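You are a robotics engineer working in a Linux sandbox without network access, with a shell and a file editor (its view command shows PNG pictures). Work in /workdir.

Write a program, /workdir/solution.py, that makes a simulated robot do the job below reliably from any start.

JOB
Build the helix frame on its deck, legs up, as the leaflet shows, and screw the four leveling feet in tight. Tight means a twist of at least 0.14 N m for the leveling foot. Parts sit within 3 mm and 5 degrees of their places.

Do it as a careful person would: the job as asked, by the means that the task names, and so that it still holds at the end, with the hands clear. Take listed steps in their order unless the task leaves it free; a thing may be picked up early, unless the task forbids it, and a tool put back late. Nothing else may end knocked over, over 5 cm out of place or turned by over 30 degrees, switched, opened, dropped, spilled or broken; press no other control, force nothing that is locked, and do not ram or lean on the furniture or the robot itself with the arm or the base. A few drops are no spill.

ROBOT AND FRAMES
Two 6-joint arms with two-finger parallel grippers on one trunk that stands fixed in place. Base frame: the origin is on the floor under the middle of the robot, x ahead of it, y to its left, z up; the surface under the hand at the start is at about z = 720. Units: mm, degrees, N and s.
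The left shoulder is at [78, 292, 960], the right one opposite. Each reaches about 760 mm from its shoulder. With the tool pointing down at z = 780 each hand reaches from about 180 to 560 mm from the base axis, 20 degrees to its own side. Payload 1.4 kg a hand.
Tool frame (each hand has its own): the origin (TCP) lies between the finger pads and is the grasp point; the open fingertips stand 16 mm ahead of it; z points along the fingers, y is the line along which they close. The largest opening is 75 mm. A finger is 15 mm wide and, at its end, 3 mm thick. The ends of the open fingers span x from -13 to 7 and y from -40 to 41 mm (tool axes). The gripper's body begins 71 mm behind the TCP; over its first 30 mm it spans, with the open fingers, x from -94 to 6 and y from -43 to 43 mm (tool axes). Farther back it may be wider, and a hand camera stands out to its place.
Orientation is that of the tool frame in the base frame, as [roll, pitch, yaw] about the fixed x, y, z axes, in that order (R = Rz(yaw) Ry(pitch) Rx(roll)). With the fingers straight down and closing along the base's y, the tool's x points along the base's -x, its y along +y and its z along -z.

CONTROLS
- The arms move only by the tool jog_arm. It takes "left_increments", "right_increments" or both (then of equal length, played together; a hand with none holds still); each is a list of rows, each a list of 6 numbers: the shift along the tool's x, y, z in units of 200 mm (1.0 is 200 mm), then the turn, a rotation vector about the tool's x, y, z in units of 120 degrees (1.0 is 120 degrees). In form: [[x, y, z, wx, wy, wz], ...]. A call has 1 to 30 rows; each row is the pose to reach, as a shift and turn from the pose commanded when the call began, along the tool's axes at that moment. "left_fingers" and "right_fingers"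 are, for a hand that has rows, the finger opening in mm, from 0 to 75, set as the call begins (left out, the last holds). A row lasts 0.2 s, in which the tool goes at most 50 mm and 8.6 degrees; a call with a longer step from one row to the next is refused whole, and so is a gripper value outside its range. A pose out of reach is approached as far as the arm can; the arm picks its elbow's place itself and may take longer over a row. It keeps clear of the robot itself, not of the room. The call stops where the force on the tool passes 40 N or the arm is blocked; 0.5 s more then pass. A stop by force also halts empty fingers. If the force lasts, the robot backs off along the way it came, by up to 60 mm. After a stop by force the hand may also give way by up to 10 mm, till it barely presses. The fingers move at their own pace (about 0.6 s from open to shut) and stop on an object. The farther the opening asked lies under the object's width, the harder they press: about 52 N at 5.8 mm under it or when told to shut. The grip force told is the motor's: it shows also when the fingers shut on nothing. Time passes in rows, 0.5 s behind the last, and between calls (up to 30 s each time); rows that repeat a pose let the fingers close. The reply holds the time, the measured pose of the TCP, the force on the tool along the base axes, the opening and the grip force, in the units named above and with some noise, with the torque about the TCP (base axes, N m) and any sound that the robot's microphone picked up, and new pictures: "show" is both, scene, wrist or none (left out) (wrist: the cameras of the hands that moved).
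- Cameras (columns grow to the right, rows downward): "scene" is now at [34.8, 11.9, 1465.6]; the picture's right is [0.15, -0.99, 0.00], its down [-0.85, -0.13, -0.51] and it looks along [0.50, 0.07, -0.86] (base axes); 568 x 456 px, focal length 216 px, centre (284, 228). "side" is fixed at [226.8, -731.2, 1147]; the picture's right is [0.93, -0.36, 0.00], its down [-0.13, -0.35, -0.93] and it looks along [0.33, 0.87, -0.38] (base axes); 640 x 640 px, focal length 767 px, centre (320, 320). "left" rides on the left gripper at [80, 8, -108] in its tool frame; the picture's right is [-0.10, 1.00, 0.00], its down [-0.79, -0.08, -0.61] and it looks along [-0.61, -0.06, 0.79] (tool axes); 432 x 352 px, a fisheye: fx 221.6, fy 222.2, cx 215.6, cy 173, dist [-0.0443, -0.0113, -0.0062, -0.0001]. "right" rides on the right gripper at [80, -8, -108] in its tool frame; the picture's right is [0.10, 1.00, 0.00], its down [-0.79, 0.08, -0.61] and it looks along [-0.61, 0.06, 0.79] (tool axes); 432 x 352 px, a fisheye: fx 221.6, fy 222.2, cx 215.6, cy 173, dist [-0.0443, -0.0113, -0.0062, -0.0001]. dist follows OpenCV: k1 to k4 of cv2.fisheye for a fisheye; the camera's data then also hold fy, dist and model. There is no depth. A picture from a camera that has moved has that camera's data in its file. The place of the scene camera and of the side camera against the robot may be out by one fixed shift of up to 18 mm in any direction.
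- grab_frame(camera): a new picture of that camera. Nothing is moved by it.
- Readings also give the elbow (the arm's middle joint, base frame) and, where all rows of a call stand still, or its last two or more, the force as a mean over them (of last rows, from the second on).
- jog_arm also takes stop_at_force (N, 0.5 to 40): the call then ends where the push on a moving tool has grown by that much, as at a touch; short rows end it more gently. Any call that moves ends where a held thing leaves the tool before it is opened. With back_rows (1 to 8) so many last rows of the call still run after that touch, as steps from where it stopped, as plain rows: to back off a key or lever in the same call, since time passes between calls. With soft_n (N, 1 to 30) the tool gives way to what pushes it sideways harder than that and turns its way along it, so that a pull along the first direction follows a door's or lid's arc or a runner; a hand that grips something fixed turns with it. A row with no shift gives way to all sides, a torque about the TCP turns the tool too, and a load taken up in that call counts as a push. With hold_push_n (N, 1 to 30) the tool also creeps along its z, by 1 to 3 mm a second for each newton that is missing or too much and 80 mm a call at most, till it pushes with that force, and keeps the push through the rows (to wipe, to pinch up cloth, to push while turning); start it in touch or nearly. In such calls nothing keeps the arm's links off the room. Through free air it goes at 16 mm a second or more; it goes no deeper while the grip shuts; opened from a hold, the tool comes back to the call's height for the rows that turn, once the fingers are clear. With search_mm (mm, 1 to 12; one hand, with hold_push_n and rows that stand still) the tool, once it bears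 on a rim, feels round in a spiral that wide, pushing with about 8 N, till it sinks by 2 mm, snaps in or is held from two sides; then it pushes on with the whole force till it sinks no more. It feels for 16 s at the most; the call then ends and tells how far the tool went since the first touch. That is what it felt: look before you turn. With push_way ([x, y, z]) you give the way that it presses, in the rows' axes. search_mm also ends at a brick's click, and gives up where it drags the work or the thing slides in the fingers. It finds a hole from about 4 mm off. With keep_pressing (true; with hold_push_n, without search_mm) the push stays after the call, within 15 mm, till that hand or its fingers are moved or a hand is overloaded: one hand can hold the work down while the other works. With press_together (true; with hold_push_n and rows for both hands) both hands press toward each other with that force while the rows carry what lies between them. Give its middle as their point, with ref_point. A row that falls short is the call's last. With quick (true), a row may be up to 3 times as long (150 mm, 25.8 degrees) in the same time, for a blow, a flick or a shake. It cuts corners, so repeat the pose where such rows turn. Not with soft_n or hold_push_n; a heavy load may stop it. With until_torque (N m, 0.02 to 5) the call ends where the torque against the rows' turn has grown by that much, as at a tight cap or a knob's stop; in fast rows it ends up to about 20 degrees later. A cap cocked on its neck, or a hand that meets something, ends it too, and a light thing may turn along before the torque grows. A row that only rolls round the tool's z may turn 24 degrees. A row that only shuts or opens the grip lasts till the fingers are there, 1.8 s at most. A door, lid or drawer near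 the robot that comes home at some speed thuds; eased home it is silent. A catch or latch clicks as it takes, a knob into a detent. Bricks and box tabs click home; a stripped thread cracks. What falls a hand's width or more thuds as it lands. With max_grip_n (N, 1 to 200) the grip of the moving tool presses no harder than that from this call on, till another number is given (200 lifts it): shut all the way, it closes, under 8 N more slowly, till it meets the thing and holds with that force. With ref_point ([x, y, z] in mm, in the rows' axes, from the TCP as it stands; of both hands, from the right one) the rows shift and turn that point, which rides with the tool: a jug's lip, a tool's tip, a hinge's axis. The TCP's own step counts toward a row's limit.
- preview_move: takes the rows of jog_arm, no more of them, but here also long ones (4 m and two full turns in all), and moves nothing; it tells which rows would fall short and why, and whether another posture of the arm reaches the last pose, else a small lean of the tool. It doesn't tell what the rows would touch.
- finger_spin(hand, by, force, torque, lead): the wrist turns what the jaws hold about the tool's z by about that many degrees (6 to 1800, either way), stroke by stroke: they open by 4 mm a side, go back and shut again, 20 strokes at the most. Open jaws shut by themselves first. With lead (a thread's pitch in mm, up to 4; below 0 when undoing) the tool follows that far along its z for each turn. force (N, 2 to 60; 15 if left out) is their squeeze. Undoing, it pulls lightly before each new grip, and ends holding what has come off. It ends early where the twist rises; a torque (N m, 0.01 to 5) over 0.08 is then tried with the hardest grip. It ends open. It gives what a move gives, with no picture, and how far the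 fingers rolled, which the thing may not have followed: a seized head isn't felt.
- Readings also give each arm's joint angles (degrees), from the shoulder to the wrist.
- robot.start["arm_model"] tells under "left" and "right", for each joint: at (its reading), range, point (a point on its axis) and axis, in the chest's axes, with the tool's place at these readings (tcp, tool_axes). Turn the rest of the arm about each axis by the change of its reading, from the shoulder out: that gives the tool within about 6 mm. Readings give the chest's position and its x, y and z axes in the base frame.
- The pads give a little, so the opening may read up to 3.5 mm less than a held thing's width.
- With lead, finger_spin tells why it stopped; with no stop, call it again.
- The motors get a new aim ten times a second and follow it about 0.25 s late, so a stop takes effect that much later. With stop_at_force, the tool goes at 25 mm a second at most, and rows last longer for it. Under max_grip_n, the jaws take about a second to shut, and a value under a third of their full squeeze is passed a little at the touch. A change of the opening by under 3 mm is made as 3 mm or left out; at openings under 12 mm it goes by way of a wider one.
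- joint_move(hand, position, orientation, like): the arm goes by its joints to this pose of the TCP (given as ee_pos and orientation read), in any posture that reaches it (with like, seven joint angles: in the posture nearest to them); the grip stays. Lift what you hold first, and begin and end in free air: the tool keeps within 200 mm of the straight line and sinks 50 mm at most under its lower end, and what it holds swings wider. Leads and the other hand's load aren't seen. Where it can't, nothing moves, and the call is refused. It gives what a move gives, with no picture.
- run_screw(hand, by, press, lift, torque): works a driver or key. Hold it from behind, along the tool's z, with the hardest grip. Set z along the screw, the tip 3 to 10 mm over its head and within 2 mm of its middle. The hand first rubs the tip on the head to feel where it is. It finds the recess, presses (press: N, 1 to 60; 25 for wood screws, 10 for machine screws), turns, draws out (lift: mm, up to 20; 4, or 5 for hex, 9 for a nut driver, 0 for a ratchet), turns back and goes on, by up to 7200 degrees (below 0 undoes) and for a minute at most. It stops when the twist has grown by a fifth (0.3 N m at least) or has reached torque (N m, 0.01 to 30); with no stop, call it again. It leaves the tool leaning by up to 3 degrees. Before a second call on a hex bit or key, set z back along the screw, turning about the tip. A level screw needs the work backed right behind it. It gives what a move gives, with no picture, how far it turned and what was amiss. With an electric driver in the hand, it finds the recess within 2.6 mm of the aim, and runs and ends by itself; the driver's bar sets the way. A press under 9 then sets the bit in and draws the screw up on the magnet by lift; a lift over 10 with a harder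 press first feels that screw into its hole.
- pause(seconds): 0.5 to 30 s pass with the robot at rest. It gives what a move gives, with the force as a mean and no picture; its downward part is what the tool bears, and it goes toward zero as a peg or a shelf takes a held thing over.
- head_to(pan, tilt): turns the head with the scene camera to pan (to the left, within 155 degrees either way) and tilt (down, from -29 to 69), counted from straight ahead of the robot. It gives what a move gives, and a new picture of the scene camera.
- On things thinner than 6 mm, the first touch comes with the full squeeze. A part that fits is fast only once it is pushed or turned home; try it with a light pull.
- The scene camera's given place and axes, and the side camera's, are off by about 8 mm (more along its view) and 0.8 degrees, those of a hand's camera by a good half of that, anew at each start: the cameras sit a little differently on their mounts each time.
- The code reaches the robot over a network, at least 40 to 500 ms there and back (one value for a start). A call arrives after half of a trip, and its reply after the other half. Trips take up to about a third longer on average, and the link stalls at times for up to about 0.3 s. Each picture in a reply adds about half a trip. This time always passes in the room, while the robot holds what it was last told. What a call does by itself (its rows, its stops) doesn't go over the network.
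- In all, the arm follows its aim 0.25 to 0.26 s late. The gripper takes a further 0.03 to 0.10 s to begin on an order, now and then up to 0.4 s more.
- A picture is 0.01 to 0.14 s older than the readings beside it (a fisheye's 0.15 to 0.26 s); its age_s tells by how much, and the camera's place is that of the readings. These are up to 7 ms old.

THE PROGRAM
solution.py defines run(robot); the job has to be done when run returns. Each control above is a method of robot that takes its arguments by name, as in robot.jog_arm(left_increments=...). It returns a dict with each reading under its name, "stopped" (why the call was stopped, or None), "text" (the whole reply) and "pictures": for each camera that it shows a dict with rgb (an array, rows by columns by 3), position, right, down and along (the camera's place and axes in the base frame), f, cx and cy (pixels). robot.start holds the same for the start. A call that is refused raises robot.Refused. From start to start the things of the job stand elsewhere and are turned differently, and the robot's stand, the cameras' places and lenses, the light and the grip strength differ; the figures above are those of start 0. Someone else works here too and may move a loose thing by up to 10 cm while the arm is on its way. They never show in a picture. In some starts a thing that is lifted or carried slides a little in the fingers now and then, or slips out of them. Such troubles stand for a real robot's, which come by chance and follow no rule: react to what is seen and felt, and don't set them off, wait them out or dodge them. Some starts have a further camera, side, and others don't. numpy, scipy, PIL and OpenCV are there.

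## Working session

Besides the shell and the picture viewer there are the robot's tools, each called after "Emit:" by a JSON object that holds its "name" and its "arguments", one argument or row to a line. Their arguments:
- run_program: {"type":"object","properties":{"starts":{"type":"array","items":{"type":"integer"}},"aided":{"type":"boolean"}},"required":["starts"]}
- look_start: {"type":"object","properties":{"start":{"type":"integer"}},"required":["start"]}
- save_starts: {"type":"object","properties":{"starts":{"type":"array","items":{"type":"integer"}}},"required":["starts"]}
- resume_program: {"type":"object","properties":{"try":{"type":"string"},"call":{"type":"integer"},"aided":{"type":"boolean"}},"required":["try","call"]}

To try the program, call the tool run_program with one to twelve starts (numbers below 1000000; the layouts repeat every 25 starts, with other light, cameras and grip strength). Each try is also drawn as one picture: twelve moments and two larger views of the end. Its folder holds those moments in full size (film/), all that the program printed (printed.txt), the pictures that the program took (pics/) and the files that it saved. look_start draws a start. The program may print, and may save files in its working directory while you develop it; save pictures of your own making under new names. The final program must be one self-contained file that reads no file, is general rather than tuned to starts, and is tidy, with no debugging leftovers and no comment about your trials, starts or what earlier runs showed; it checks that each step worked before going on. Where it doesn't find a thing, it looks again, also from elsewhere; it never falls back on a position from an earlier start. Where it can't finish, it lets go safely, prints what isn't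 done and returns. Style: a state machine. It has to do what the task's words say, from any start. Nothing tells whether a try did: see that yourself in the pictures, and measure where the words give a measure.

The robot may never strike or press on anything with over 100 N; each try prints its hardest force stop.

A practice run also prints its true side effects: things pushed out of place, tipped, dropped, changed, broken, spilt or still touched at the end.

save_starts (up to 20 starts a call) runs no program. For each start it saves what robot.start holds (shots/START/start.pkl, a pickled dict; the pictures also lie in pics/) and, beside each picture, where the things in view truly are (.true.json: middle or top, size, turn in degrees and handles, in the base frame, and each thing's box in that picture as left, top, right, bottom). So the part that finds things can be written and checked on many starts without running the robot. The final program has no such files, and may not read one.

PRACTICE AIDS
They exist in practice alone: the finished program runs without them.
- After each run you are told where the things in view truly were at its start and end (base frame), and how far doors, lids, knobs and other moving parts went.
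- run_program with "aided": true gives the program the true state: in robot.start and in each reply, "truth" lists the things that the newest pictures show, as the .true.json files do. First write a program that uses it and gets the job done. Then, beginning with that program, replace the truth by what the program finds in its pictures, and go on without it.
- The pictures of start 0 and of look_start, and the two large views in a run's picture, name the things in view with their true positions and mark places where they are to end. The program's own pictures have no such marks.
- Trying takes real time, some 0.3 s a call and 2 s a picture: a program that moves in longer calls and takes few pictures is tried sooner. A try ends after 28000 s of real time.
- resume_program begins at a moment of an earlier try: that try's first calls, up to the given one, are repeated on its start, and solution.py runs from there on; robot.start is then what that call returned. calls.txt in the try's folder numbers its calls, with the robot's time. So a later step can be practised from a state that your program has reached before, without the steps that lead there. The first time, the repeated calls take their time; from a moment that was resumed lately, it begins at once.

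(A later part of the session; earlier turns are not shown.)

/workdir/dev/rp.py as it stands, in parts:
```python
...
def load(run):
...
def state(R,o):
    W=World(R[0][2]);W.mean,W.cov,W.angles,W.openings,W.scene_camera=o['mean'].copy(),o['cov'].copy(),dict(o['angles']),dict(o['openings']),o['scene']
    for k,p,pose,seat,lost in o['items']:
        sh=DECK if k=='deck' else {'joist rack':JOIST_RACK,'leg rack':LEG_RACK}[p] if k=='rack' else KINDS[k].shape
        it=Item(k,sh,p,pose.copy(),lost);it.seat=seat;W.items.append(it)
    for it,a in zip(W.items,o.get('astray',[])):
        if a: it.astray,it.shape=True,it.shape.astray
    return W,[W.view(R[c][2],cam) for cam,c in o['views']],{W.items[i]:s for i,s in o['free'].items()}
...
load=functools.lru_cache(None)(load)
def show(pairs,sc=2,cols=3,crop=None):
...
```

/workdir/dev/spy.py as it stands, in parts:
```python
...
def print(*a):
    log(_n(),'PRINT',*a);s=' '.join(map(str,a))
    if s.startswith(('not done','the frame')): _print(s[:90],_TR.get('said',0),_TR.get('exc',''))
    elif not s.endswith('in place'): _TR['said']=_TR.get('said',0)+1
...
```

```bash
cd /workdir/runs; sed -n '8,30p;264,470p' 022_start154/log.txt | cut -c1-230; cat /workdir/dev/pv.py /workdir/dev/z1.py
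```

```text
7 look r  W ok 0.85/694 inn [10.7 13.3 -1.6 -2.8 -0.1 0.9]
7 == take_stock t=19 cpu=8 tries=0 
8 look r  W ok 0.81/836 inn [4.4 2.2 0.3 -0.1 -0.4 -0.0]
9 look r  W ok 0.82/766 inn [-6.5 -3.9 -1.4 -0.1 -0.2 0.2]
10 look r  W ok 0.81/705 inn [-10.4 -4.2 -2.7 -0.1 0.0 -0.2]
11 look r  W ok 0.74/551 inn [7.1 0.4 -2.0 -0.8 -0.3 0.0]
12 look r  W ok 0.62/318 inn [1.9 -13.1 -3.8 -0.7 -0.1 0.1]
    find_feet 5 [385.8 -318.3 732.9] 190 1.15[326.0 -383.4 732.9] 1.12[462.6 -267.8 727.0] 1.05[353.9 -271.0 738.8] 1.02[272.3 -359.8 741.3] 0.44[473.9 -134.0 738.8] 0.42[288.6 -156.0 753.5] 0.34[433.3 -183.4 767.3]
12   moved foot [-57.2 -64.6 -2.1 156.0 88.3 0.0] T est-true [2.9 0.6 -0.1] z739 tilt 180/179
12   moved foot [79.4 51.0 -8.0 63.6 166.9 0.0] T est-true [1.4 -0.8 0.0] z733 tilt 180/179
12   moved foot [-29.4 47.8 3.8 -0.0 1.2 0.0] T est-true [1.7 -0.1 -0.2] z733 tilt 0/1
12   moved foot [-111.0 -41.0 6.3 92.5 -12.4 0.0] T est-true [2.0 2.0 0.6] z741 tilt 94/93
12 == draw_deck t=36 cpu=13 tries=0 
  pull 194.0 [391.1 -50.9] 80.0 [-42.7 0.0 0.0]
14 look l  W ok 0.93/539 inn [2.5 1.1 -1.8 -0.2 -0.7 -0.1]
20 look l  W ok 0.90/566 inn [-1.7 4.0 -1.9 -0.2 -0.3 0.5]
20 == draw_deck t=66 cpu=13 tries=0 
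  pull 194.0 [355.7 -49.8] 80.0 [0.0 0.0 0.0]
20 == choose t=66 cpu=13 tries=0 
20 == take t=66 cpu=13 tries=0.25 long joist left seat 0 stop 0 passed False score 13.9 grasp 141 w9.0 [0.5 0.0 -0.9 -20.0 0.0 -10.0] axis [0.0 0.0 1.0]
21 look l   ok 0.98/967 inn [-2.4 -2.2 -2.4 -0.2 0.8 -0.3] | long joist 0.98/119 d[-1.1 -0.1 0.0 -0.0 0.0 -0.0] T est-true [-1.7 0.3 0.5] z751 tilt 0/0
22 look l   ok 0.92/662 inn [-0.0 -0.3 -1.2 -0.0 0.4 -0.0] | long joist 0.89/58 d[0.1 -0.1 -0.0 0.0 -0.0 -0.0] T est-true [-1.9 0.2 0.5] z751 tilt 0/0
24   clasp True 8.4 err [-1.4 0.5 -0.5 -0.2 -0.0 0.1]
243 PRINT leg 4 is in place
243 == choose t=704 cpu=54 tries=0 
243 == study t=704 cpu=54 tries=0.25 
245 look r  W ok 0.84/526 inn [1.4 -0.3 1.3 -0.1 -0.3 0.0]
246 look r  W ok 0.75/334 inn [0.1 -2.2 0.6 -0.1 -0.2 0.1]
248 look r  W UNSOUND 0.47/217 inn [0.0 0.0 0.0 0.0 0.0 0.0]
248   examine foot False [327.7 -384.1 732.9]
248 PRINT the foot is not where it was
248 == choose t=723 cpu=56 tries=1.25 
248 == study t=723 cpu=56 tries=1.5 
249 look r  W ok 0.69/418 inn [-0.5 -0.4 0.5 -0.1 -0.1 -0.2]
250 look r  W ok 0.58/301 inn [4.7 -4.8 -3.6 -0.4 0.2 -0.3]
251 look r  W ok 0.78/715 inn [2.7 -2.6 0.4 -0.6 -0.2 -0.0]
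251   moved foot [-1.0 0.0 0.2 2.2 -0.4 0.1] T est-true [1.0 0.6 0.2] z733 tilt 180/178
251   examine foot True [462.1 -269.3 727.0]
251 == choose t=740 cpu=57 tries=1.5 
251 == study t=740 cpu=57 tries=1.75 
252 look r  W ok 0.74/661 inn [-1.1 4.1 0.8 -0.3 -0.2 -0.2]
253 look r  W ok 0.82/776 inn [-1.5 -1.9 0.6 0.2 -0.1 -0.3]
254 look r  W ok 0.77/757 inn [-0.5 -1.9 -0.3 -0.2 -0.0 0.2]
254   moved foot [0.0 -0.8 0.0 -1.6 -1.1 0.0] T est-true [2.6 -0.3 -0.1] z733 tilt 0/2
254   examine foot True [352.1 -274.1 738.8]
254 == choose t=751 cpu=59 tries=1.75 
254 == study t=751 cpu=59 tries=2.0 
255 look r  W ok 0.81/664 inn [1.2 3.1 0.8 -0.2 -0.5 0.2]
256 look r  W ok 0.77/383 inn [0.5 -1.5 0.0 -0.3 -0.2 -0.1]
258 look r  W ok 0.79/697 inn [0.1 -2.1 -0.9 -0.2 -0.3 0.1]
258   moved foot [-0.4 -2.5 0.2 2.5 -0.1 -4.2] T est-true [3.6 -0.2 1.0] z741 tilt 95/96
258   examine foot True [271.2 -362.5 741.3]
258 == choose t=767 cpu=60 tries=2.0 
258 == search t=767 cpu=60 tries=2.25 
259 look r  W ok 0.85/864 inn [-0.5 2.3 0.7 -0.2 -0.4 -0.1]
260 look r  W ok 0.78/729 inn [-1.7 -0.7 -0.9 -0.1 -0.2 -0.1]
261 look r  W ok 0.60/384 inn [3.4 -0.5 2.8 0.2 -0.9 -0.3]
262 look r  W ok 0.59/253 inn [1.1 0.2 0.3 -0.2 -0.1 -0.1]
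263 look r  W ok 0.70/726 inn [-3.2 -0.9 -1.1 -0.4 0.1 0.1]
    find_feet 5 [324.8 -386.4 735.0] 190 0.82[315.3 -387.5 736.4] 0.70[452.5 -273.7 741.5] 0.46[347.9 -276.7 752.5] 0.46[269.8 -423.5 748.8] 0.46[417.0 -183.6 844.2] 0.43[336.0 -428.2 748.8] 0.41[455.7 39.8 844.0]
264 look r  W ok 0.82/524 inn [0.7 3.3 1.0 0.0 -0.2 -0.1]
265 look r  W ok 0.77/390 inn [-1.2 -1.9 0.1 -0.0 -0.0 0.0]
266 look r  W ok 0.82/692 inn [0.1 -2.1 -0.7 -0.2 -0.1 -0.0]
266   moved foot [-0.1 -0.5 0.5 0.3 3.9 -0.0] T est-true [5.2 1.3 0.4] z739 tilt 180/176
266   examine foot True [315.3 -387.5 736.4]
266 == choose t=806 cpu=67 tries=2.25 
266 == take t=806 cpu=70 tries=2.5 foot right seat 2 stop 2 passed True score 4.3 grasp 1328 w8.0 [0.0 0.0 1.0 0.5 -0.9 -26.2] axis [-0.1 -0.0 -1.0]
267 look r   ok 0.79/428 inn [3.6 1.1 1.5 -0.1 -0.4 -0.1]
    fit_known 1 (1.0, 1.0, array([0., 0., 0.])) 1.38 [-0.1 -0.0 -1.0 324.5 -388.9 733.6]
    fit_known 1 (2.5, 3.0, array([0., 0., 0.])) 1.39 [-0.1 0.0 -1.0 323.9 -389.3 733.9]
267   moved foot [-0.4 -0.7 0.2 -0.2 0.2 0.0] T est-true [4.9 -0.2 0.6] z739 tilt 180/176
268 look r   ok 0.76/339 inn [2.2 1.4 1.2 0.0 -0.2 0.1]
269   clasp False 0.0 err [-0.2 0.6 0.7 -0.1 -0.1 0.1]
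271 PRINT the fingers missed the foot
271 == choose t=825 cpu=70 tries=3.5 
271 == study t=825 cpu=70 tries=3.75 
272 look r  W ok 0.81/494 inn [-1.2 2.3 1.1 -0.1 -0.1 0.0]
273 look r  W ok 0.75/622 inn [-0.4 -1.6 -0.6 0.1 -0.1 -0.2]
274 look r  W ok 0.75/376 inn [-1.7 -1.2 0.1 0.1 -0.0 0.1]
274   moved foot [-1.0 -0.7 -0.4 -2.1 -3.8 0.2] T est-true [2.8 -0.0 0.2] z739 tilt 180/177
274   examine foot True [324.6 -389.6 733.6]
274 == choose t=837 cpu=71 tries=3.75 
274 == take t=837 cpu=74 tries=4.0 foot right seat 2 stop 2 passed True score 4.2 grasp 1068 w8.0 [0.0 0.0 1.0 -0.5 -0.9 -26.2] axis [0.0 -0.0 -1.0]
275 look r   ok 0.77/702 inn [-2.9 3.1 0.2 -0.2 -0.1 0.1]
    fit_known 1 (1.0, 1.0, array([0., 0., 0.])) 1.35 [0.0 -0.1 -1.0 324.5 -388.3 733.8]
    fit_known 1 (2.5, 3.0, array([0., 0., 0.])) 1.38 [-0.0 -0.0 -1.0 324.9 -387.6 734.0]
275   moved foot [1.0 0.4 0.5 -0.6 -0.7 0.0] T est-true [2.7 0.3 0.8] z739 tilt 180/177
276 look r   ok 0.81/607 inn [-1.6 2.2 0.7 -0.1 -0.1 -0.0]
278   clasp False 0.0 err [-0.7 0.1 0.2 0.0 -0.1 0.0]
280 PRINT the fingers missed the foot
280 == choose t=859 cpu=75 tries=5.0 
280 == study t=859 cpu=75 tries=5.25 
281 look r  W ok 0.59/269 inn [0.2 -0.1 0.5 -0.5 0.0 -0.3]
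282 look r  W ok 0.83/511 inn [0.8 2.1 0.9 -0.1 -0.2 0.2]
283 look r  W ok 0.58/248 inn [-3.3 -0.7 2.0 -0.1 0.1 -0.2]
283   moved foot [-4.7 -0.2 -0.0 4.6 -4.1 0.3] T est-true [-0.8 -0.4 0.7] z739 tilt 180/175
283   examine foot True [325.8 -388.1 733.8]
283 == choose t=871 cpu=76 tries=5.25 
283 == take t=871 cpu=79 tries=5.5 foot right seat 0 stop 0 passed False score 4.0 grasp 1192 w30.0 [-0.0 -1.0 -0.3 0.0 11.0 1.4] axis [-0.2 -1.0 -0.1]
285 look r  W UNSOUND 0.09/46 inn [0.0 0.0 0.0 0.0 0.0 0.0]
285 PRINT things are not where they were
285 == survey t=881 cpu=79 tries=6.5 
  locate deck 0.92
  locate joist rack 0.97
  locate leg rack 0.99
287 look s   ok 0.94/990 inn [0.7 -0.4 0.2 0.1 0.0 -0.0]
288 look l  W ok 0.90/1200 inn [0.2 0.5 -1.8 0.1 -0.8 0.1]
289 look l  W ok 0.91/851 inn [-1.2 0.0 1.2 0.2 -0.2 -0.0]
291 look r  W ok 0.86/1176 inn [-1.5 -0.3 -0.0 -0.1 0.5 -0.2]
291 == draw_deck t=901 cpu=84 tries=6.5 
  pull 194.0 [355.3 -49.7] 79.9 [0.0 0.0 0.0]
291 == choose t=901 cpu=84 tries=6.5 
291 == take t=901 cpu=87 tries=6.75 foot right seat 0 stop 0 passed False score 4.0 grasp 1192 w30.0 [-0.0 -1.0 -0.3 0.0 11.0 1.4] axis [-0.2 -1.0 -0.1]
293 look r  W UNSOUND 0.11/57 inn [0.0 0.0 0.0 0.0 0.0 0.0]
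293 PRINT things are not where they were
293 == survey t=910 cpu=88 tries=7.75 
  locate deck 0.92
  locate joist rack 0.97
  locate leg rack 0.99
295 look s   ok 0.94/993 inn [0.4 0.0 0.1 0.0 0.0 -0.0]
296 look l  W ok 0.90/1211 inn [0.3 0.5 -1.6 0.1 -0.6 0.1]
297 look l  W ok 0.90/829 inn [-1.0 -0.2 0.9 0.1 -0.2 -0.0]
299 look r  W ok 0.82/945 inn [1.6 -1.9 -0.6 0.1 -0.2 -0.2]
299 == draw_deck t=930 cpu=93 tries=7.75 
  pull 194.0 [354.8 -50.3] 79.9 [0.0 0.0 0.0]
299 == choose t=930 cpu=93 tries=7.75 
299 == take t=930 cpu=96 tries=8.0 foot right seat 0 stop 0 passed False score 4.0 grasp 1192 w30.0 [-0.0 -1.0 -0.3 0.0 11.0 1.4] axis [-0.2 -1.0 -0.1]
301 look r   ok 0.76/410 inn [8.3 -0.9 4.6 -0.7 -1.3 0.4]
    fit_known 1 (1.0, 1.0, array([0., 0., 0.])) 1.08 [-0.2 -1.0 -0.1 268.8 -365.6 741.5]
    fit_known 1 (2.5, 3.0, array([0., 0., 0.])) 1.07 [-0.2 -1.0 -0.1 268.5 -366.2 741.5]
301   moved foot [-0.4 0.1 0.1 0.6 -0.2 0.4] T est-true [3.2 -1.3 1.2] z741 tilt 95/96
302 look r   ok 0.73/331 inn [5.1 -0.0 2.6 -0.4 -0.1 0.2]
303   ! jog_arm stopped in row 1 (right hand): the held thing left the tool; the commanded pose is now the measured one ['stopped in row 1 (right hand): the held thing left the tool; the commanded pose is now the measured one']
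303   clasp False 0.0 err [0.5 0.9 0.8 -0.6 0.0 -0.1]
305 PRINT the fingers missed the foot
305 == choose t=954 cpu=96 tries=9.0 
305 == study t=954 cpu=96 tries=9.25 
308 look r  W ok 0.80/663 inn [-1.8 4.1 0.5 0.1 -0.4 -0.1]
309 look r  W ok 0.75/648 inn [-2.1 -1.5 -1.7 -0.2 -0.1 0.1]
311 look r  W ok 0.77/386 inn [-0.3 -0.4 0.3 -0.2 0.0 -0.1]
311   moved foot [5.1 -1.0 -0.0 -0.2 -0.0 0.6] T est-true [3.2 -0.6 1.1] z741 tilt 94/96
311   examine foot True [267.7 -366.9 741.5]
311 == choose t=974 cpu=98 tries=9.25 
311 == take t=974 cpu=101 tries=9.5 foot right seat 1 stop 1 passed False score 4.0 grasp 327 w30.0 [-0.2 -0.9 -0.3 2.6 9.9 4.3] axis [-0.2 -1.0 -0.1]
313 look r   ok 0.66/384 inn [-3.2 -0.4 -1.1 -0.5 0.3 0.1]
    fit_known 1 (1.0, 1.0, array([0., 0., 0.])) 1.32 [-0.2 -1.0 -0.1 273.7 -364.4 742.2]
    fit_known 1 (2.5, 3.0, array([0., 0., 0.])) 1.32 [-0.2 -1.0 -0.1 273.7 -364.3 742.3]
313   moved foot [-0.6 0.7 0.8 -0.4 -0.0 1.0] T est-true [2.7 0.9 1.8] z741 tilt 94/96
315 look r  W ok 0.56/232 inn [-1.6 0.4 0.1 -0.3 0.1 0.0]
317   ! jog_arm stopped in row 3 (right hand): the held thing left the tool; the commanded pose is now the measured one ['stopped in row 3 (right hand): the held thing left the tool; the commanded pose is now the measured one']
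317   clasp False 0.0 err [-0.5 0.6 -0.4 0.3 -0.3 0.2]
319 PRINT the fingers missed the foot
319 == choose t=1004 cpu=102 tries=10.5 
319 == study t=1004 cpu=102 tries=10.75 
323 look r  W ok 0.75/331 inn [0.4 -1.8 -0.2 -0.5 0.2 -0.0]
324 look r  W ok 0.77/603 inn [0.2 4.6 0.2 -0.1 -0.2 0.1]
326 look r  W UNSOUND 0.51/229 inn [0.0 0.0 0.0 0.0 0.0 0.0]
326   examine foot False [273.8 -364.1 742.2]
326 PRINT the foot is not where it was
326 == choose t=1024 cpu=103 tries=11.75 
326 == search t=1024 cpu=103 tries=12.0 
327 look r  W ok 0.81/979 inn [-1.3 2.4 0.2 -0.3 -0.1 -0.1]
328 look r  W ok 0.78/786 inn [-1.5 -1.4 -1.1 -0.3 -0.1 -0.1]
329 look r  W ok 0.82/481 inn [1.2 0.7 0.6 -0.1 -0.5 0.2]
330 look r  W ok 0.83/926 inn [4.6 -2.9 1.4 -0.3 -0.3 -0.2]
332 look r  W UNSOUND 0.44/130 inn [0.0 0.0 0.0 0.0 0.0 0.0]
    find_feet 5 [273.5 -362.6 742.4] 190 0.75[274.9 -364.0 741.3] 0.60[320.4 -387.0 748.9] 0.56[332.0 -169.4 776.1] 0.53[268.9 -423.2 749.8] 0.51[245.9 -151.5 844.6] 0.50[338.1 -427.5 748.9] 0.48[345.0 -283.6 752.2]
333 look r  W ok 0.81/626 inn [-1.8 5.1 0.8 -0.3 -0.1 0.1]
334 look r  W ok 0.76/652 inn [-1.5 -2.1 -1.8 -0.1 -0.1 0.2]
337 look r  W UNSOUND 0.49/218 inn [0.0 0.0 0.0 0.0 0.0 0.0]
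337   moved foot [0.2 -0.5 -0.7 1.3 0.0 -2.5] T est-true [3.1 0.2 1.2] z741 tilt 94/97
337   examine foot True [274.9 -364.0 741.3]
337 == choose t=1067 cpu=109 tries=12.0 
337 == take t=1067 cpu=112 tries=12.25 foot right seat 1 stop 1 passed False score 4.2 grasp 327 w30.0 [-0.2 -0.9 -0.3 2.6 9.9 4.3] axis [-0.2 -1.0 -0.1]
339 look r   ok 0.72/416 inn [-2.9 -0.6 -0.9 -0.4 0.2 0.1]
    fit_known 1 (1.0, 1.0, array([0., 0., 0.])) 1.25 [-0.2 -1.0 -0.1 274.0 -364.1 742.1]
    fit_known 1 (2.5, 3.0, array([0., 0., 0.])) 1.26 [-0.2 -1.0 -0.1 274.1 -364.0 742.4]
339   moved foot [-0.6 0.6 0.6 -0.0 -0.1 0.8] T est-true [2.5 1.3 1.8] z741 tilt 94/97
340 look r   ok 0.57/235 inn [-1.4 0.2 -0.4 -0.2 0.1 0.0]
341   ! jog_arm stopped in row 2 (right hand): the held thing left the tool; the commanded pose is now the measured one ['stopped in row 2 (right hand): the held thing left the tool; the commanded pose is now the measured one']
341   clasp False 0.0 err [0.3 0.9 0.1 0.0 -0.1 -0.1]
343 PRINT the fingers missed the foot
343 == choose t=1093 cpu=113 tries=13.25 
343 == study t=1093 cpu=113 tries=13.5 
346 look r  W ok 0.82/667 inn [0.2 4.4 0.6 -0.3 -0.3 0.2]
347 look r  W ok 0.72/346 inn [0.4 -2.2 -0.1 -0.5 -0.0 -0.0]
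349 look r  W ok 0.74/656 inn [-0.8 -1.8 -1.3 -0.2 -0.2 0.1]
349   moved foot [-7.0 1.1 -0.7 -2.0 0.6 -1.9] T est-true [3.7 -0.3 0.9] z741 tilt 95/95
349   examine foot True [274.1 -363.8 742.1]
349 == choose t=1113 cpu=115 tries=13.5 
349 == take t=1113 cpu=118 tries=13.75 foot right seat 2 stop 2 passed True score 4.3 grasp 93 w8.0 [0.0 0.0 1.0 1.0 0.3 -26.2] axis [0.1 0.0 -1.0]
351 look r   ok 0.67/337 inn [4.0 0.3 3.6 -0.0 -0.7 -0.1]
    fit_known 1 (1.0, 1.0, array([0., 0., 0.])) 1.40 [0.1 0.0 -1.0 316.6 -387.1 734.0]
    fit_known 1 (2.5, 3.0, array([0., 0., 0.])) 1.42 [0.1 0.0 -1.0 315.9 -386.6 733.8]
351   moved foot [-2.5 0.8 0.3 -0.4 -0.0 -0.0] T est-true [-3.3 0.4 1.0] z739 tilt 180/175
353 look r  W ok 0.58/232 inn [3.6 0.6 1.4 -0.1 -0.1 0.0]
354   clasp False 0.0 err [-0.4 0.6 -0.4 -0.3 -0.1 0.2]
356 PRINT the fingers missed the foot
356 == choose t=1140 cpu=119 tries=14.75 
356 == study t=1140 cpu=119 tries=15.0 
357 look r  W ok 0.78/534 inn [-0.8 1.5 0.3 -0.0 -0.2 -0.0]
358 look r  W ok 0.69/613 inn [0.4 -2.5 -0.4 -0.1 -0.1 0.1]
359 look r  W ok 0.77/467 inn [-4.5 1.9 0.5 -0.0 0.4 -0.2]
359   moved foot [6.0 -1.6 2.5 2.1 7.0 0.3] T est-true [3.0 -0.6 3.5] z739 tilt 180/176
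359   examine foot True [316.5 -388.1 734.0]
359 == choose t=1151 cpu=120 tries=15.0 
359 == take t=1151 cpu=123 tries=15.25 foot right seat 2 stop 2 passed True score 4.3 grasp 743 w8.0 [0.0 0.0 1.0 -1.0 0.3 -26.2] axis [-0.0 0.1 -1.0]
360 look r   ok 0.73/372 inn [-3.9 -0.3 0.9 -0.3 0.2 -0.1]
    fit_known 1 (1.0, 1.0, array([0., 0., 0.])) 1.28 [-0.0 0.1 -1.0 322.4 -385.1 737.1]
    fit_known 1 (2.5, 3.0, array([0., 0., 0.])) 1.32 [-0.1 0.1 -1.0 322.5 -384.4 737.3]
360   moved foot [-0.1 1.1 0.6 -0.1 0.1 0.0] T est-true [2.9 1.5 4.1] z739 tilt 180/176
361 look r   ok 0.69/329 inn [-1.9 0.0 1.2 -0.1 0.2 0.0]
363   clasp False 0.0 err [-0.0 -0.0 0.3 0.1 -0.3 -0.0]
365 PRINT the fingers missed the foot
365 == choose t=1172 cpu=124 tries=16.25 
365 == study t=1172 cpu=124 tries=16.5 
366 look r  W ok 0.75/557 inn [0.5 0.2 -0.4 0.1 -0.4 0.0]
367 look r  W ok 0.77/458 inn [1.0 3.1 0.3 -0.2 -0.2 0.3]
368 look r  W ok 0.75/676 inn [0.3 -1.2 -0.3 0.1 -0.2 -0.0]
368   moved foot [2.3 1.1 -4.1 -2.3 -3.0 -0.1] T est-true [5.1 1.0 -0.0] z739 tilt 180/179
368   examine foot True [322.5 -384.3 737.1]
368 == choose t=1182 cpu=125 tries=16.5 
368 == take t=1182 cpu=128 tries=16.75 foot right seat 2 stop 2 passed True score 3.1 grasp 1527 w8.0 [-0.6 0.2 0.8 7.6 -2.0 -27.0] axis [0.0 0.0 -1.0]
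369 look r   ok 0.64/255 inn [-0.4 -0.6 0.9 -0.5 0.0 -0.2]
    fit_known 1 (1.0, 1.0, array([0., 0., 0.])) 1.21 [0.0 0.0 -1.0 321.4 -385.4 733.9]
    fit_known 1 (2.5, 3.0, array([0., 0., 0.])) 1.34 [-0.0 -0.0 -1.0 320.6 -385.5 734.5]
369   moved foot [-4.6 -0.5 1.6 -1.1 3.2 0.0] T est-true [0.8 0.8 1.5] z739 tilt 180/178
371 look r  W UNSOUND 0.47/169 inn [0.0 0.0 0.0 0.0 0.0 0.0]
373   clasp False 0.0 err [-0.7 -0.4 -0.8 -0.1 0.0 -0.1]
375 PRINT the fingers missed the foot
"""python3 pv.py RUN calls... [-s scale] [-c cols]: raw pictures of those calls"""
from devlib import *
a=sys.argv[1:];sc=1.;cols=4
if '-s' in a: i=a.index('-s');sc=float(a[i+1]);del a[i:i+2]
if '-c' in a: i=a.index('-c');cols=int(a[i+1]);del a[i:i+2]
if os.path.exists('/tmp/a.png'): os.remove('/tmp/a.png')
ims=[]
for x in a:
    if 'start' in x: R=records('/workdir/runs/'+x);continue
    for c,p in R[int(x)][2]['pictures'].items():
        im=cv2.resize(p['rgb'][:,:,::-1],None,fx=sc,fy=sc,interpolation=cv2.INTER_CUBIC).copy();cv2.putText(im,x+c[0],(5,20),0,.7,(0,255,255),2);ims.append(im)
sheet(ims,cols)
"""python3 z1.py RUN calls: zoom on the foot in hand / nearest seat, raw"""
from h2 import *
ims=[]
for x in sys.argv[1:]:
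    if 'start' in x: run=x;R,O=load(run);continue
    n=int(x);o=[o for o in O if o['n']==n][-1];W,old,F=redo(R,o)
    feet=[i for i in W.items if i.kind=='foot' and i.parent in HANDS] or sorted([i for i in W.items if i.kind=='foot' and i.seat is not None],key=lambda i:norm(W.pose(i)[:3,3]-old.views[0].pose[:3,3]))
    P=W.pose(feet[0])
    for v in old.views: ims.append(draw(v,[(P,(0,0,255))],4,340));cv2.putText(ims[-1],x+v.camera[0],(5,20),0,.7,(0,255,255),2)
sheet(ims,4)
```

```bash
cd /workdir/dev; python3 pv.py 022_start154 267 268 275 276 301 302 313 315 339 340 351 353 -s 1.1 -c 4; cat h2.py | head -40; cat rp.py
```

```text
"""python3 h2.py RUN calls : foot fits with overlays in each view"""
from rp import *
def truth_pose(R,W,n,foot):
    tr=None;dk=None
    for i in range(n,0,-1):
        if R[i][2].get('truth') and R[i][2].get('pictures'):
            t=R[i][2]['truth']
            dk=dk or next((x for x in t if x['name']=='frame deck'),None)
            tr=tr or [x for x in t if x['name']=='leveling foot']
            if dk and tr: break
    D=planar(*dk['centre'][:2],720,dk['yaw']);E=W.frame('deck')
    if abs(wrap(yaw_of(D)-yaw_of(E)))>90: D=D@turn(z=180)
    c=carry(D@inv(E)@W.pose(foot),(0,0,-6));t=min(tr,key=lambda t:norm(c-t['centre']))
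    return carry(E@inv(D),np.array(t['centre'],float)),t
def draw(v,poses,sc=4,size=320):
    im=cv2.resize(v.rgb[:,:,::-1],None,fx=sc,fy=sc,interpolation=cv2.INTER_CUBIC).copy();im=np.clip(255*(im/255.)**.7,0,255).astype(np.uint8);P=poses[0][0]
    m=cv2.resize((v.depth<norm(P[:3,3]-v.pose[:3,3])).astype(np.uint8),None,fx=sc,fy=sc,interpolation=cv2.INTER_NEAREST)>0;im[m,0]=np.minimum(im[m,0],175)+60
    for pose,col in poses:
        if pose is None: continue
        for r,z in ((PAD_RADIUS,HEAD/2),(STUD_RADIUS,-HEAD/2-STUD)):
            for q in v.pixels(carry(pose,np.c_[r*np.cos(RIM),r*np.sin(RIM),0*RIM+z]))[::1 if r>5 else 3]: cv2.circle(im,tuple(int(a) for a in (q+.5)*sc),1,col,-1)
    c=v.pixels(P[:3,3])*sc;return cv2.getRectSubPix(im,(size,size),(float(c[0]),float(c[1])))
if __name__=='__main__':
  ims=[]
  for x in sys.argv[1:]:
    if 'start' in x: run=x;R,O=load(run);continue
    n=int(x)
    o=[o for o in O if o['n']==n][-1];W,old,F=redo(R,o);V=old.views
    foot=next(i for i in W.items if i.kind=='foot' and i.parent in HANDS);P=W.pose(foot)
    out=[fit_known_foot(V,P,sp,sw,W.frame(foot.parent)[:3,1]*(foot.parent==V[0].camera)) for sp,sw in ((1,2.5),(4,12))];c,t=truth_pose(R,W,n,foot)
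    print(run,n,'seen',[round(Patch(v,P[:3,3]).seen,2) for v in V],'tilt',t['tilt'],'prior',carry(P,(0,0,-6))-c,*['| %.2f %s ax %.0f'%(s,carry(p,(0,0,-6))-c,np.degrees(np.arccos(p[2,2]))) for p,s in out if p is not None])
    for v in V: ims.append(draw(v,[(P,(0,0,255)),(out[0][0],(0,255,255)),(out[1][0],(0,255,0))]));cv2.putText(ims[-1],x+v.camera[0],(5,20),0,.7,(0,255,255),2)
  sheet(ims,4)
"""replays a run with its own solution.py and stores the state before every observe in RUN/obs.pkl;
   load(run) gives (R, obs); state(R,o) rebuilds a World of the present source for one of them."""
from devlib import *
import copy
class Done(Exception): pass
class Fake:
    class Refused(Exception): pass
    def __init__(s,R): s.R=R;s.start=R[0][2];s.n=0
    def __getattr__(s,name):
        def call(**k):
            s.n+=1
            if s.n>=len(s.R) or s.R[s.n][0]!=name: raise Done(f'{s.n} {name}')
            return dict(s.R[s.n][2])
        return call
def rundir(run): return run if os.path.isdir(str(run)) else glob.glob(f'/workdir/runs/{run}')[0]
def make(run):
    d=rundir(run);R=records(d);g={'OFFLINE':True,'__name__':'sol'};exec(compile(open(d+'/solution.py').read(),'sol','exec'),g)
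    g['log']=lambda *a:None;g['_print']=lambda *a:None;robot=Fake(R);obs=[];W=g['World'];oo=W.observe;ov=W.view
    def view(self,reply,camera):
        v=ov(self,reply,camera);v.call=next(i for i in range(robot.n,-1,-1) if camera in (R[i][2].get('pictures') or {}) and R[i][2]['pictures'][camera] is reply['pictures'][camera]);return v
    def observe(self,views,free=None,wide=False):
        obs.append(dict(n=robot.n,mean=self.mean.copy(),cov=self.cov.copy(),angles=dict(self.angles),openings=dict(self.openings),wide=wide,
            items=[(i.kind,i.parent,i.pose.copy(),i.seat,i.lost) for i in self.items],views=[(v.camera,v.call) for v in views],
            free={self.items.index(i):s for i,s in (free or {}).items()},scene=self.scene_camera))
        return oo(self,views,free,wide)
    W.observe=observe;W.view=view
    try: g['run'](robot)
    except Done as e: print('replay ended',e)
    pickle.dump(obs,open(d+'/obs.pkl','wb'))
def load(run):
    d=rundir(run)
    if os.path.exists(d+'/obs.stream'):
        O=[];f=open(d+'/obs.stream','rb')
        while True:
            try: O.append(pickle.load(f));O[-1]['cov']=O[-1]['cov'].astype(float)
            except Exception: return records(d),O
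    if not os.path.exists(d+'/obs.pkl'): make(run)
    return records(d),pickle.load(open(d+'/obs.pkl','rb'))
def state(R,o):
    W=World(R[0][2]);W.mean,W.cov,W.angles,W.openings,W.scene_camera=o['mean'].copy(),o['cov'].copy(),dict(o['angles']),dict(o['openings']),o['scene']
    for k,p,pose,seat,lost in o['items']:
        sh=DECK if k=='deck' else {'joist rack':JOIST_RACK,'leg rack':LEG_RACK}[p] if k=='rack' else KINDS[k].shape
        it=Item(k,sh,p,pose.copy(),lost);it.seat=seat;W.items.append(it)
    for it,a in zip(W.items,o.get('astray',[])):
        if a: it.astray,it.shape=True,it.shape.astray
    return W,[W.view(R[c][2],cam) for cam,c in o['views']],{W.items[i]:s for i,s in o['free'].items()}
def redo(R,o):
    W,V,F=state(R,o);old=W.accept(W.measure(V,F,o['wide']));return W,old,F
load=functools.lru_cache(None)(load)
def show(pairs,sc=2,cols=3,crop=None):
    ims=[]
    for run,n in [(r,n) for r,ns in pairs for n in ns]:
        R,O=load(run)
        o=next(o for o in O if o['n']==n);W,V,F=state(R,o)
        keep={i:i.pose for i in F};fit=W.measure(V,F,o['wide'])
        for i,p in keep.items(): i.pose=p
        im=overlay(fit,0,sc)
        if crop and F:
            i=list(F)[0];c=(V[0].pixels(carry(W.pose(i),(0,0,-25 if i.kind=='leg' else 0)))*sc).astype(int);im=cv2.getRectSubPix(im,(crop,crop),(float(c[0]),float(c[1])))
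        cv2.putText(im,str(n),(5,20),0,.7,(0,255,255),2);ims.append(im)
    sheet(ims,cols)
if __name__=='__main__':
    for r in sys.argv[1:]: make(r)
```

View /tmp/a.png

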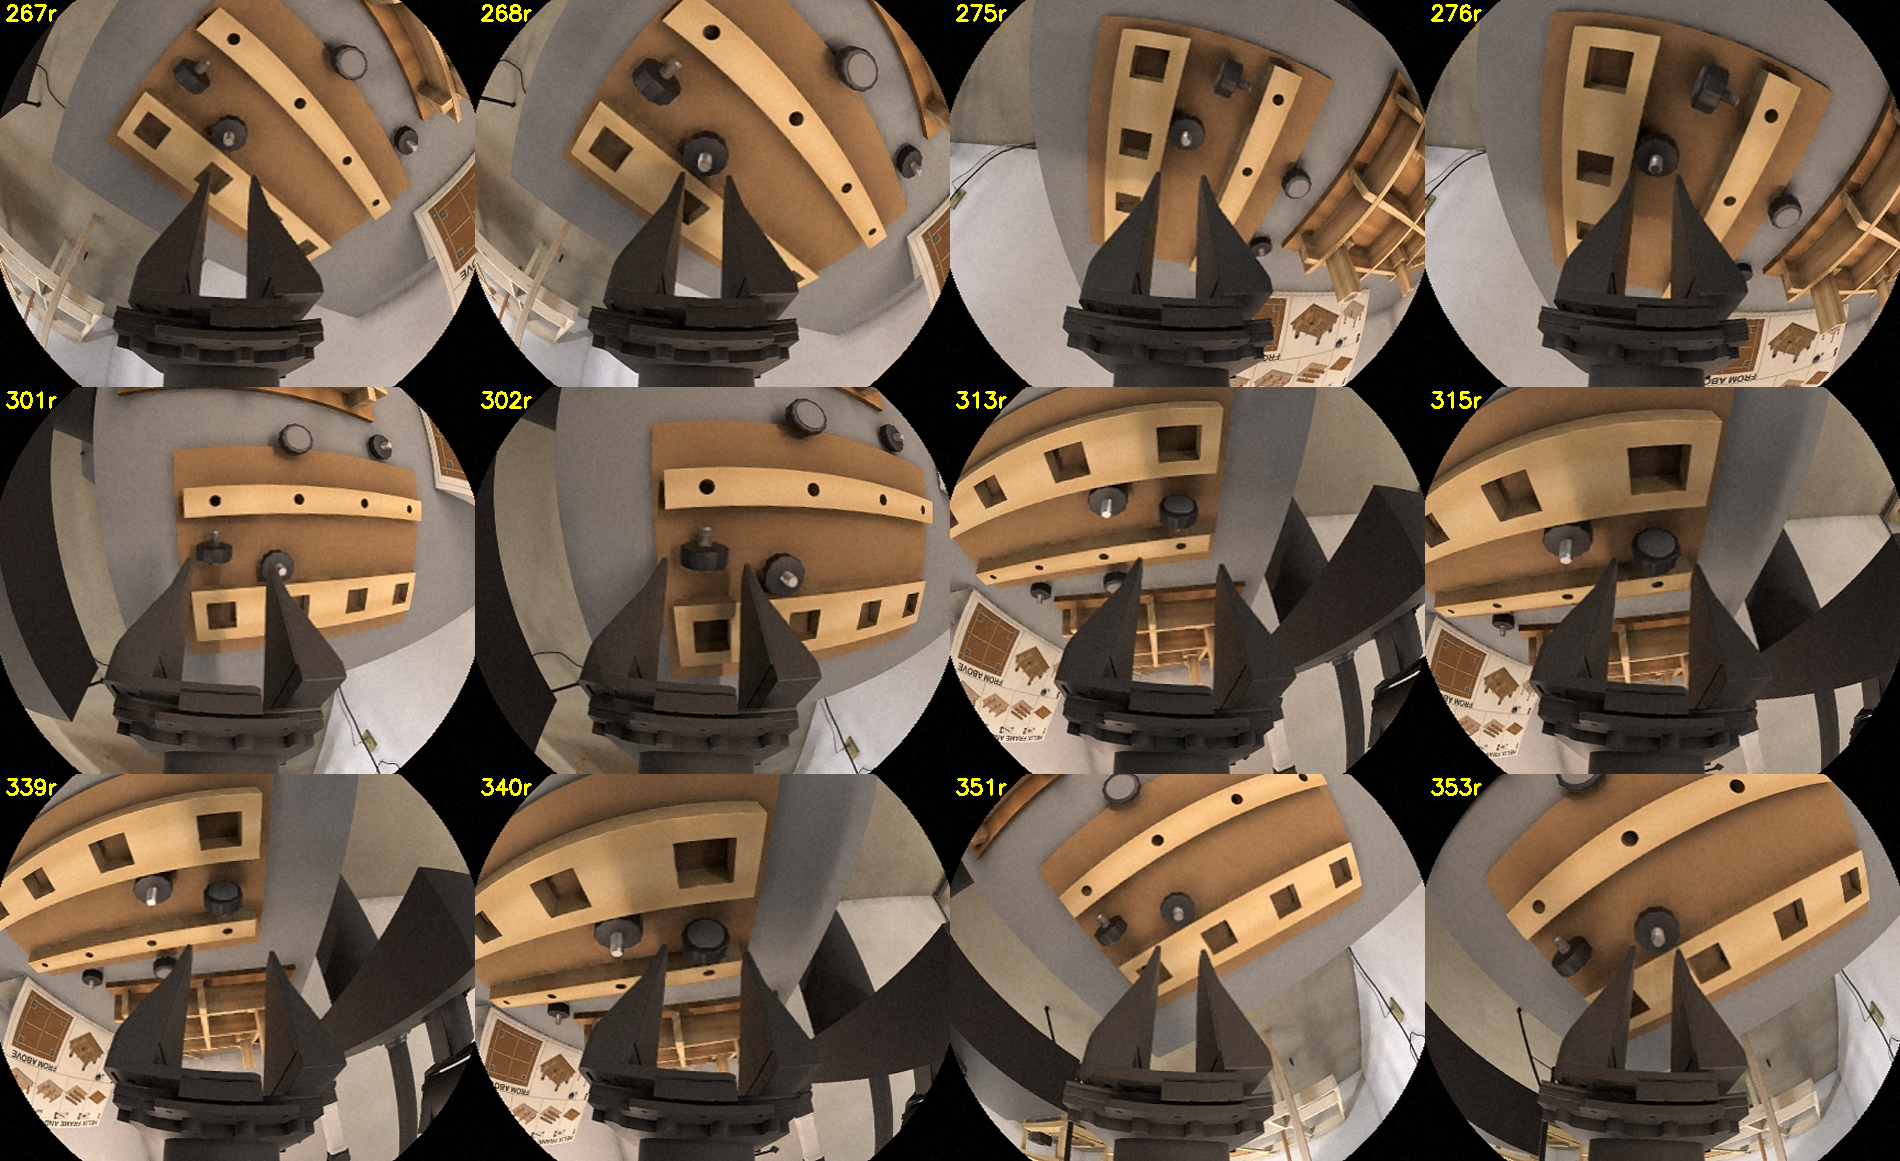

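```bash
cd /workdir/dev; python3 - <<'EOF'
from rp import *
show([('022_start154',[268,302,315,353,12,250])],2,3)
R,O=load('022_start154')
for n in (7,12,100,200,243,268,302,353,371):
    o=min(O,key=lambda o:abs(o['n']-n));W,V,F=state(R,o)
    print(o['n'],*[k[1]+str(np.round(W.mean[s],1)) for k,s in W.slots.items() if k[0]=='right' and k[1]!='play'],np.round(W.mean[W.slots['leg rack']],1))
print({k:v for k,v in R[0][2]['pictures']['right'].items() if k!='rgb'})
EOF
```

```text
7 zero[0. 0. 0. 0. 0. 0.] sag[0. 0. 0. 0. 0. 0.] base[0. 0. 0.] mount[0. 0. 0. 0. 0. 0.] [ 376.6 -377.    -4.6]
12 zero[ 0.8 -0.2  1.3 -3.   1.1 -0.1] sag[ 0.  -0.1  0.  -0.3  0.1  0. ] base[-8.9  3.5 -6.6] mount[-3.1  3.9 -9.3 -0.2 -0.   0.1] [ 379.  -378.2   -4.6]
100 zero[ 0.4 -0.5 -1.9  0.   1.3 -0.7] sag[ 0.  -0.1  0.2 -1.   0.2  0. ] base[ -8.3   6.3 -17.3] mount[-2.8  3.6 -8.  -0.4 -0.   0. ] [ 377.9 -379.7   -4.4]
199 zero[ 0.4 -0.9 -0.7  0.1  1.5 -0.7] sag[ 0.  -0.  -0.  -0.9  0.6  0. ] base[ -8.1   7.6 -15.8] mount[-2.   3.1 -7.4 -0.5 -0.3 -0.1] [ 379.8 -381.7   -4.4]
243 zero[ 0.4 -0.7 -0.5 -0.1  1.5 -0.6] sag[ 0.  -0.  -0.  -0.9  0.7  0. ] base[ -8.8   7.4 -14.7] mount[-1.7  3.1 -7.2 -0.5 -0.4 -0.1] [ 380.  -379.2   -4.4]
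268 zero[ 0.4 -0.9 -0.7 -0.2  1.4 -0.6] sag[ 0.  -0.   0.  -1.   0.6  0. ] base[ -8.2   7.2 -14.8] mount[-1.5  3.3 -7.3 -0.4 -0.3 -0.1] [ 377.4 -382.7   -4.3]
302 zero[ 0.5 -1.2 -0.1 -0.5  1.4 -0.6] sag[ 0.   0.   0.  -1.1  0.3 -0. ] base[ -6.2   7.3 -13.6] mount[-1.4  3.3 -7.3 -0.4 -0.2 -0.1] [ 375.8 -381.4   -4.3]
353 zero[ 0.5 -1.5  0.1 -0.7  1.3 -0.6] sag[ 0.   0.   0.  -0.9  0.1 -0. ] base[ -6.1   7.5 -13.7] mount[-1.3  3.3 -7.4 -0.4 -0.1 -0.1] [ 376.7 -381.2   -4.4]
371 zero[ 0.5 -1.6  0.3 -0.8  1.3 -0.5] sag[ 0.   0.   0.  -0.9  0.  -0. ] base[ -5.6   7.3 -13.4] mount[-1.2  3.3 -7.4 -0.4 -0.1 -0.1] [ 377.  -379.9   -4.4]
{'position': array([ 246.2, -230.1, 1096.4]), 'right': array([-0.1 ,  1.  ,  0.01]), 'down': array([0.78, 0.07, 0.62]), 'along': array([ 0.61,  0.07, -0.79]), 'f': 221.6, 'cx': 215.6, 'cy': 173.0, 'fy': 222.2, 'dist': array([-0.04, -0.01, -0.01, -0.  ]), 'model': 'fisheye', 'age_s': 0.225}
```

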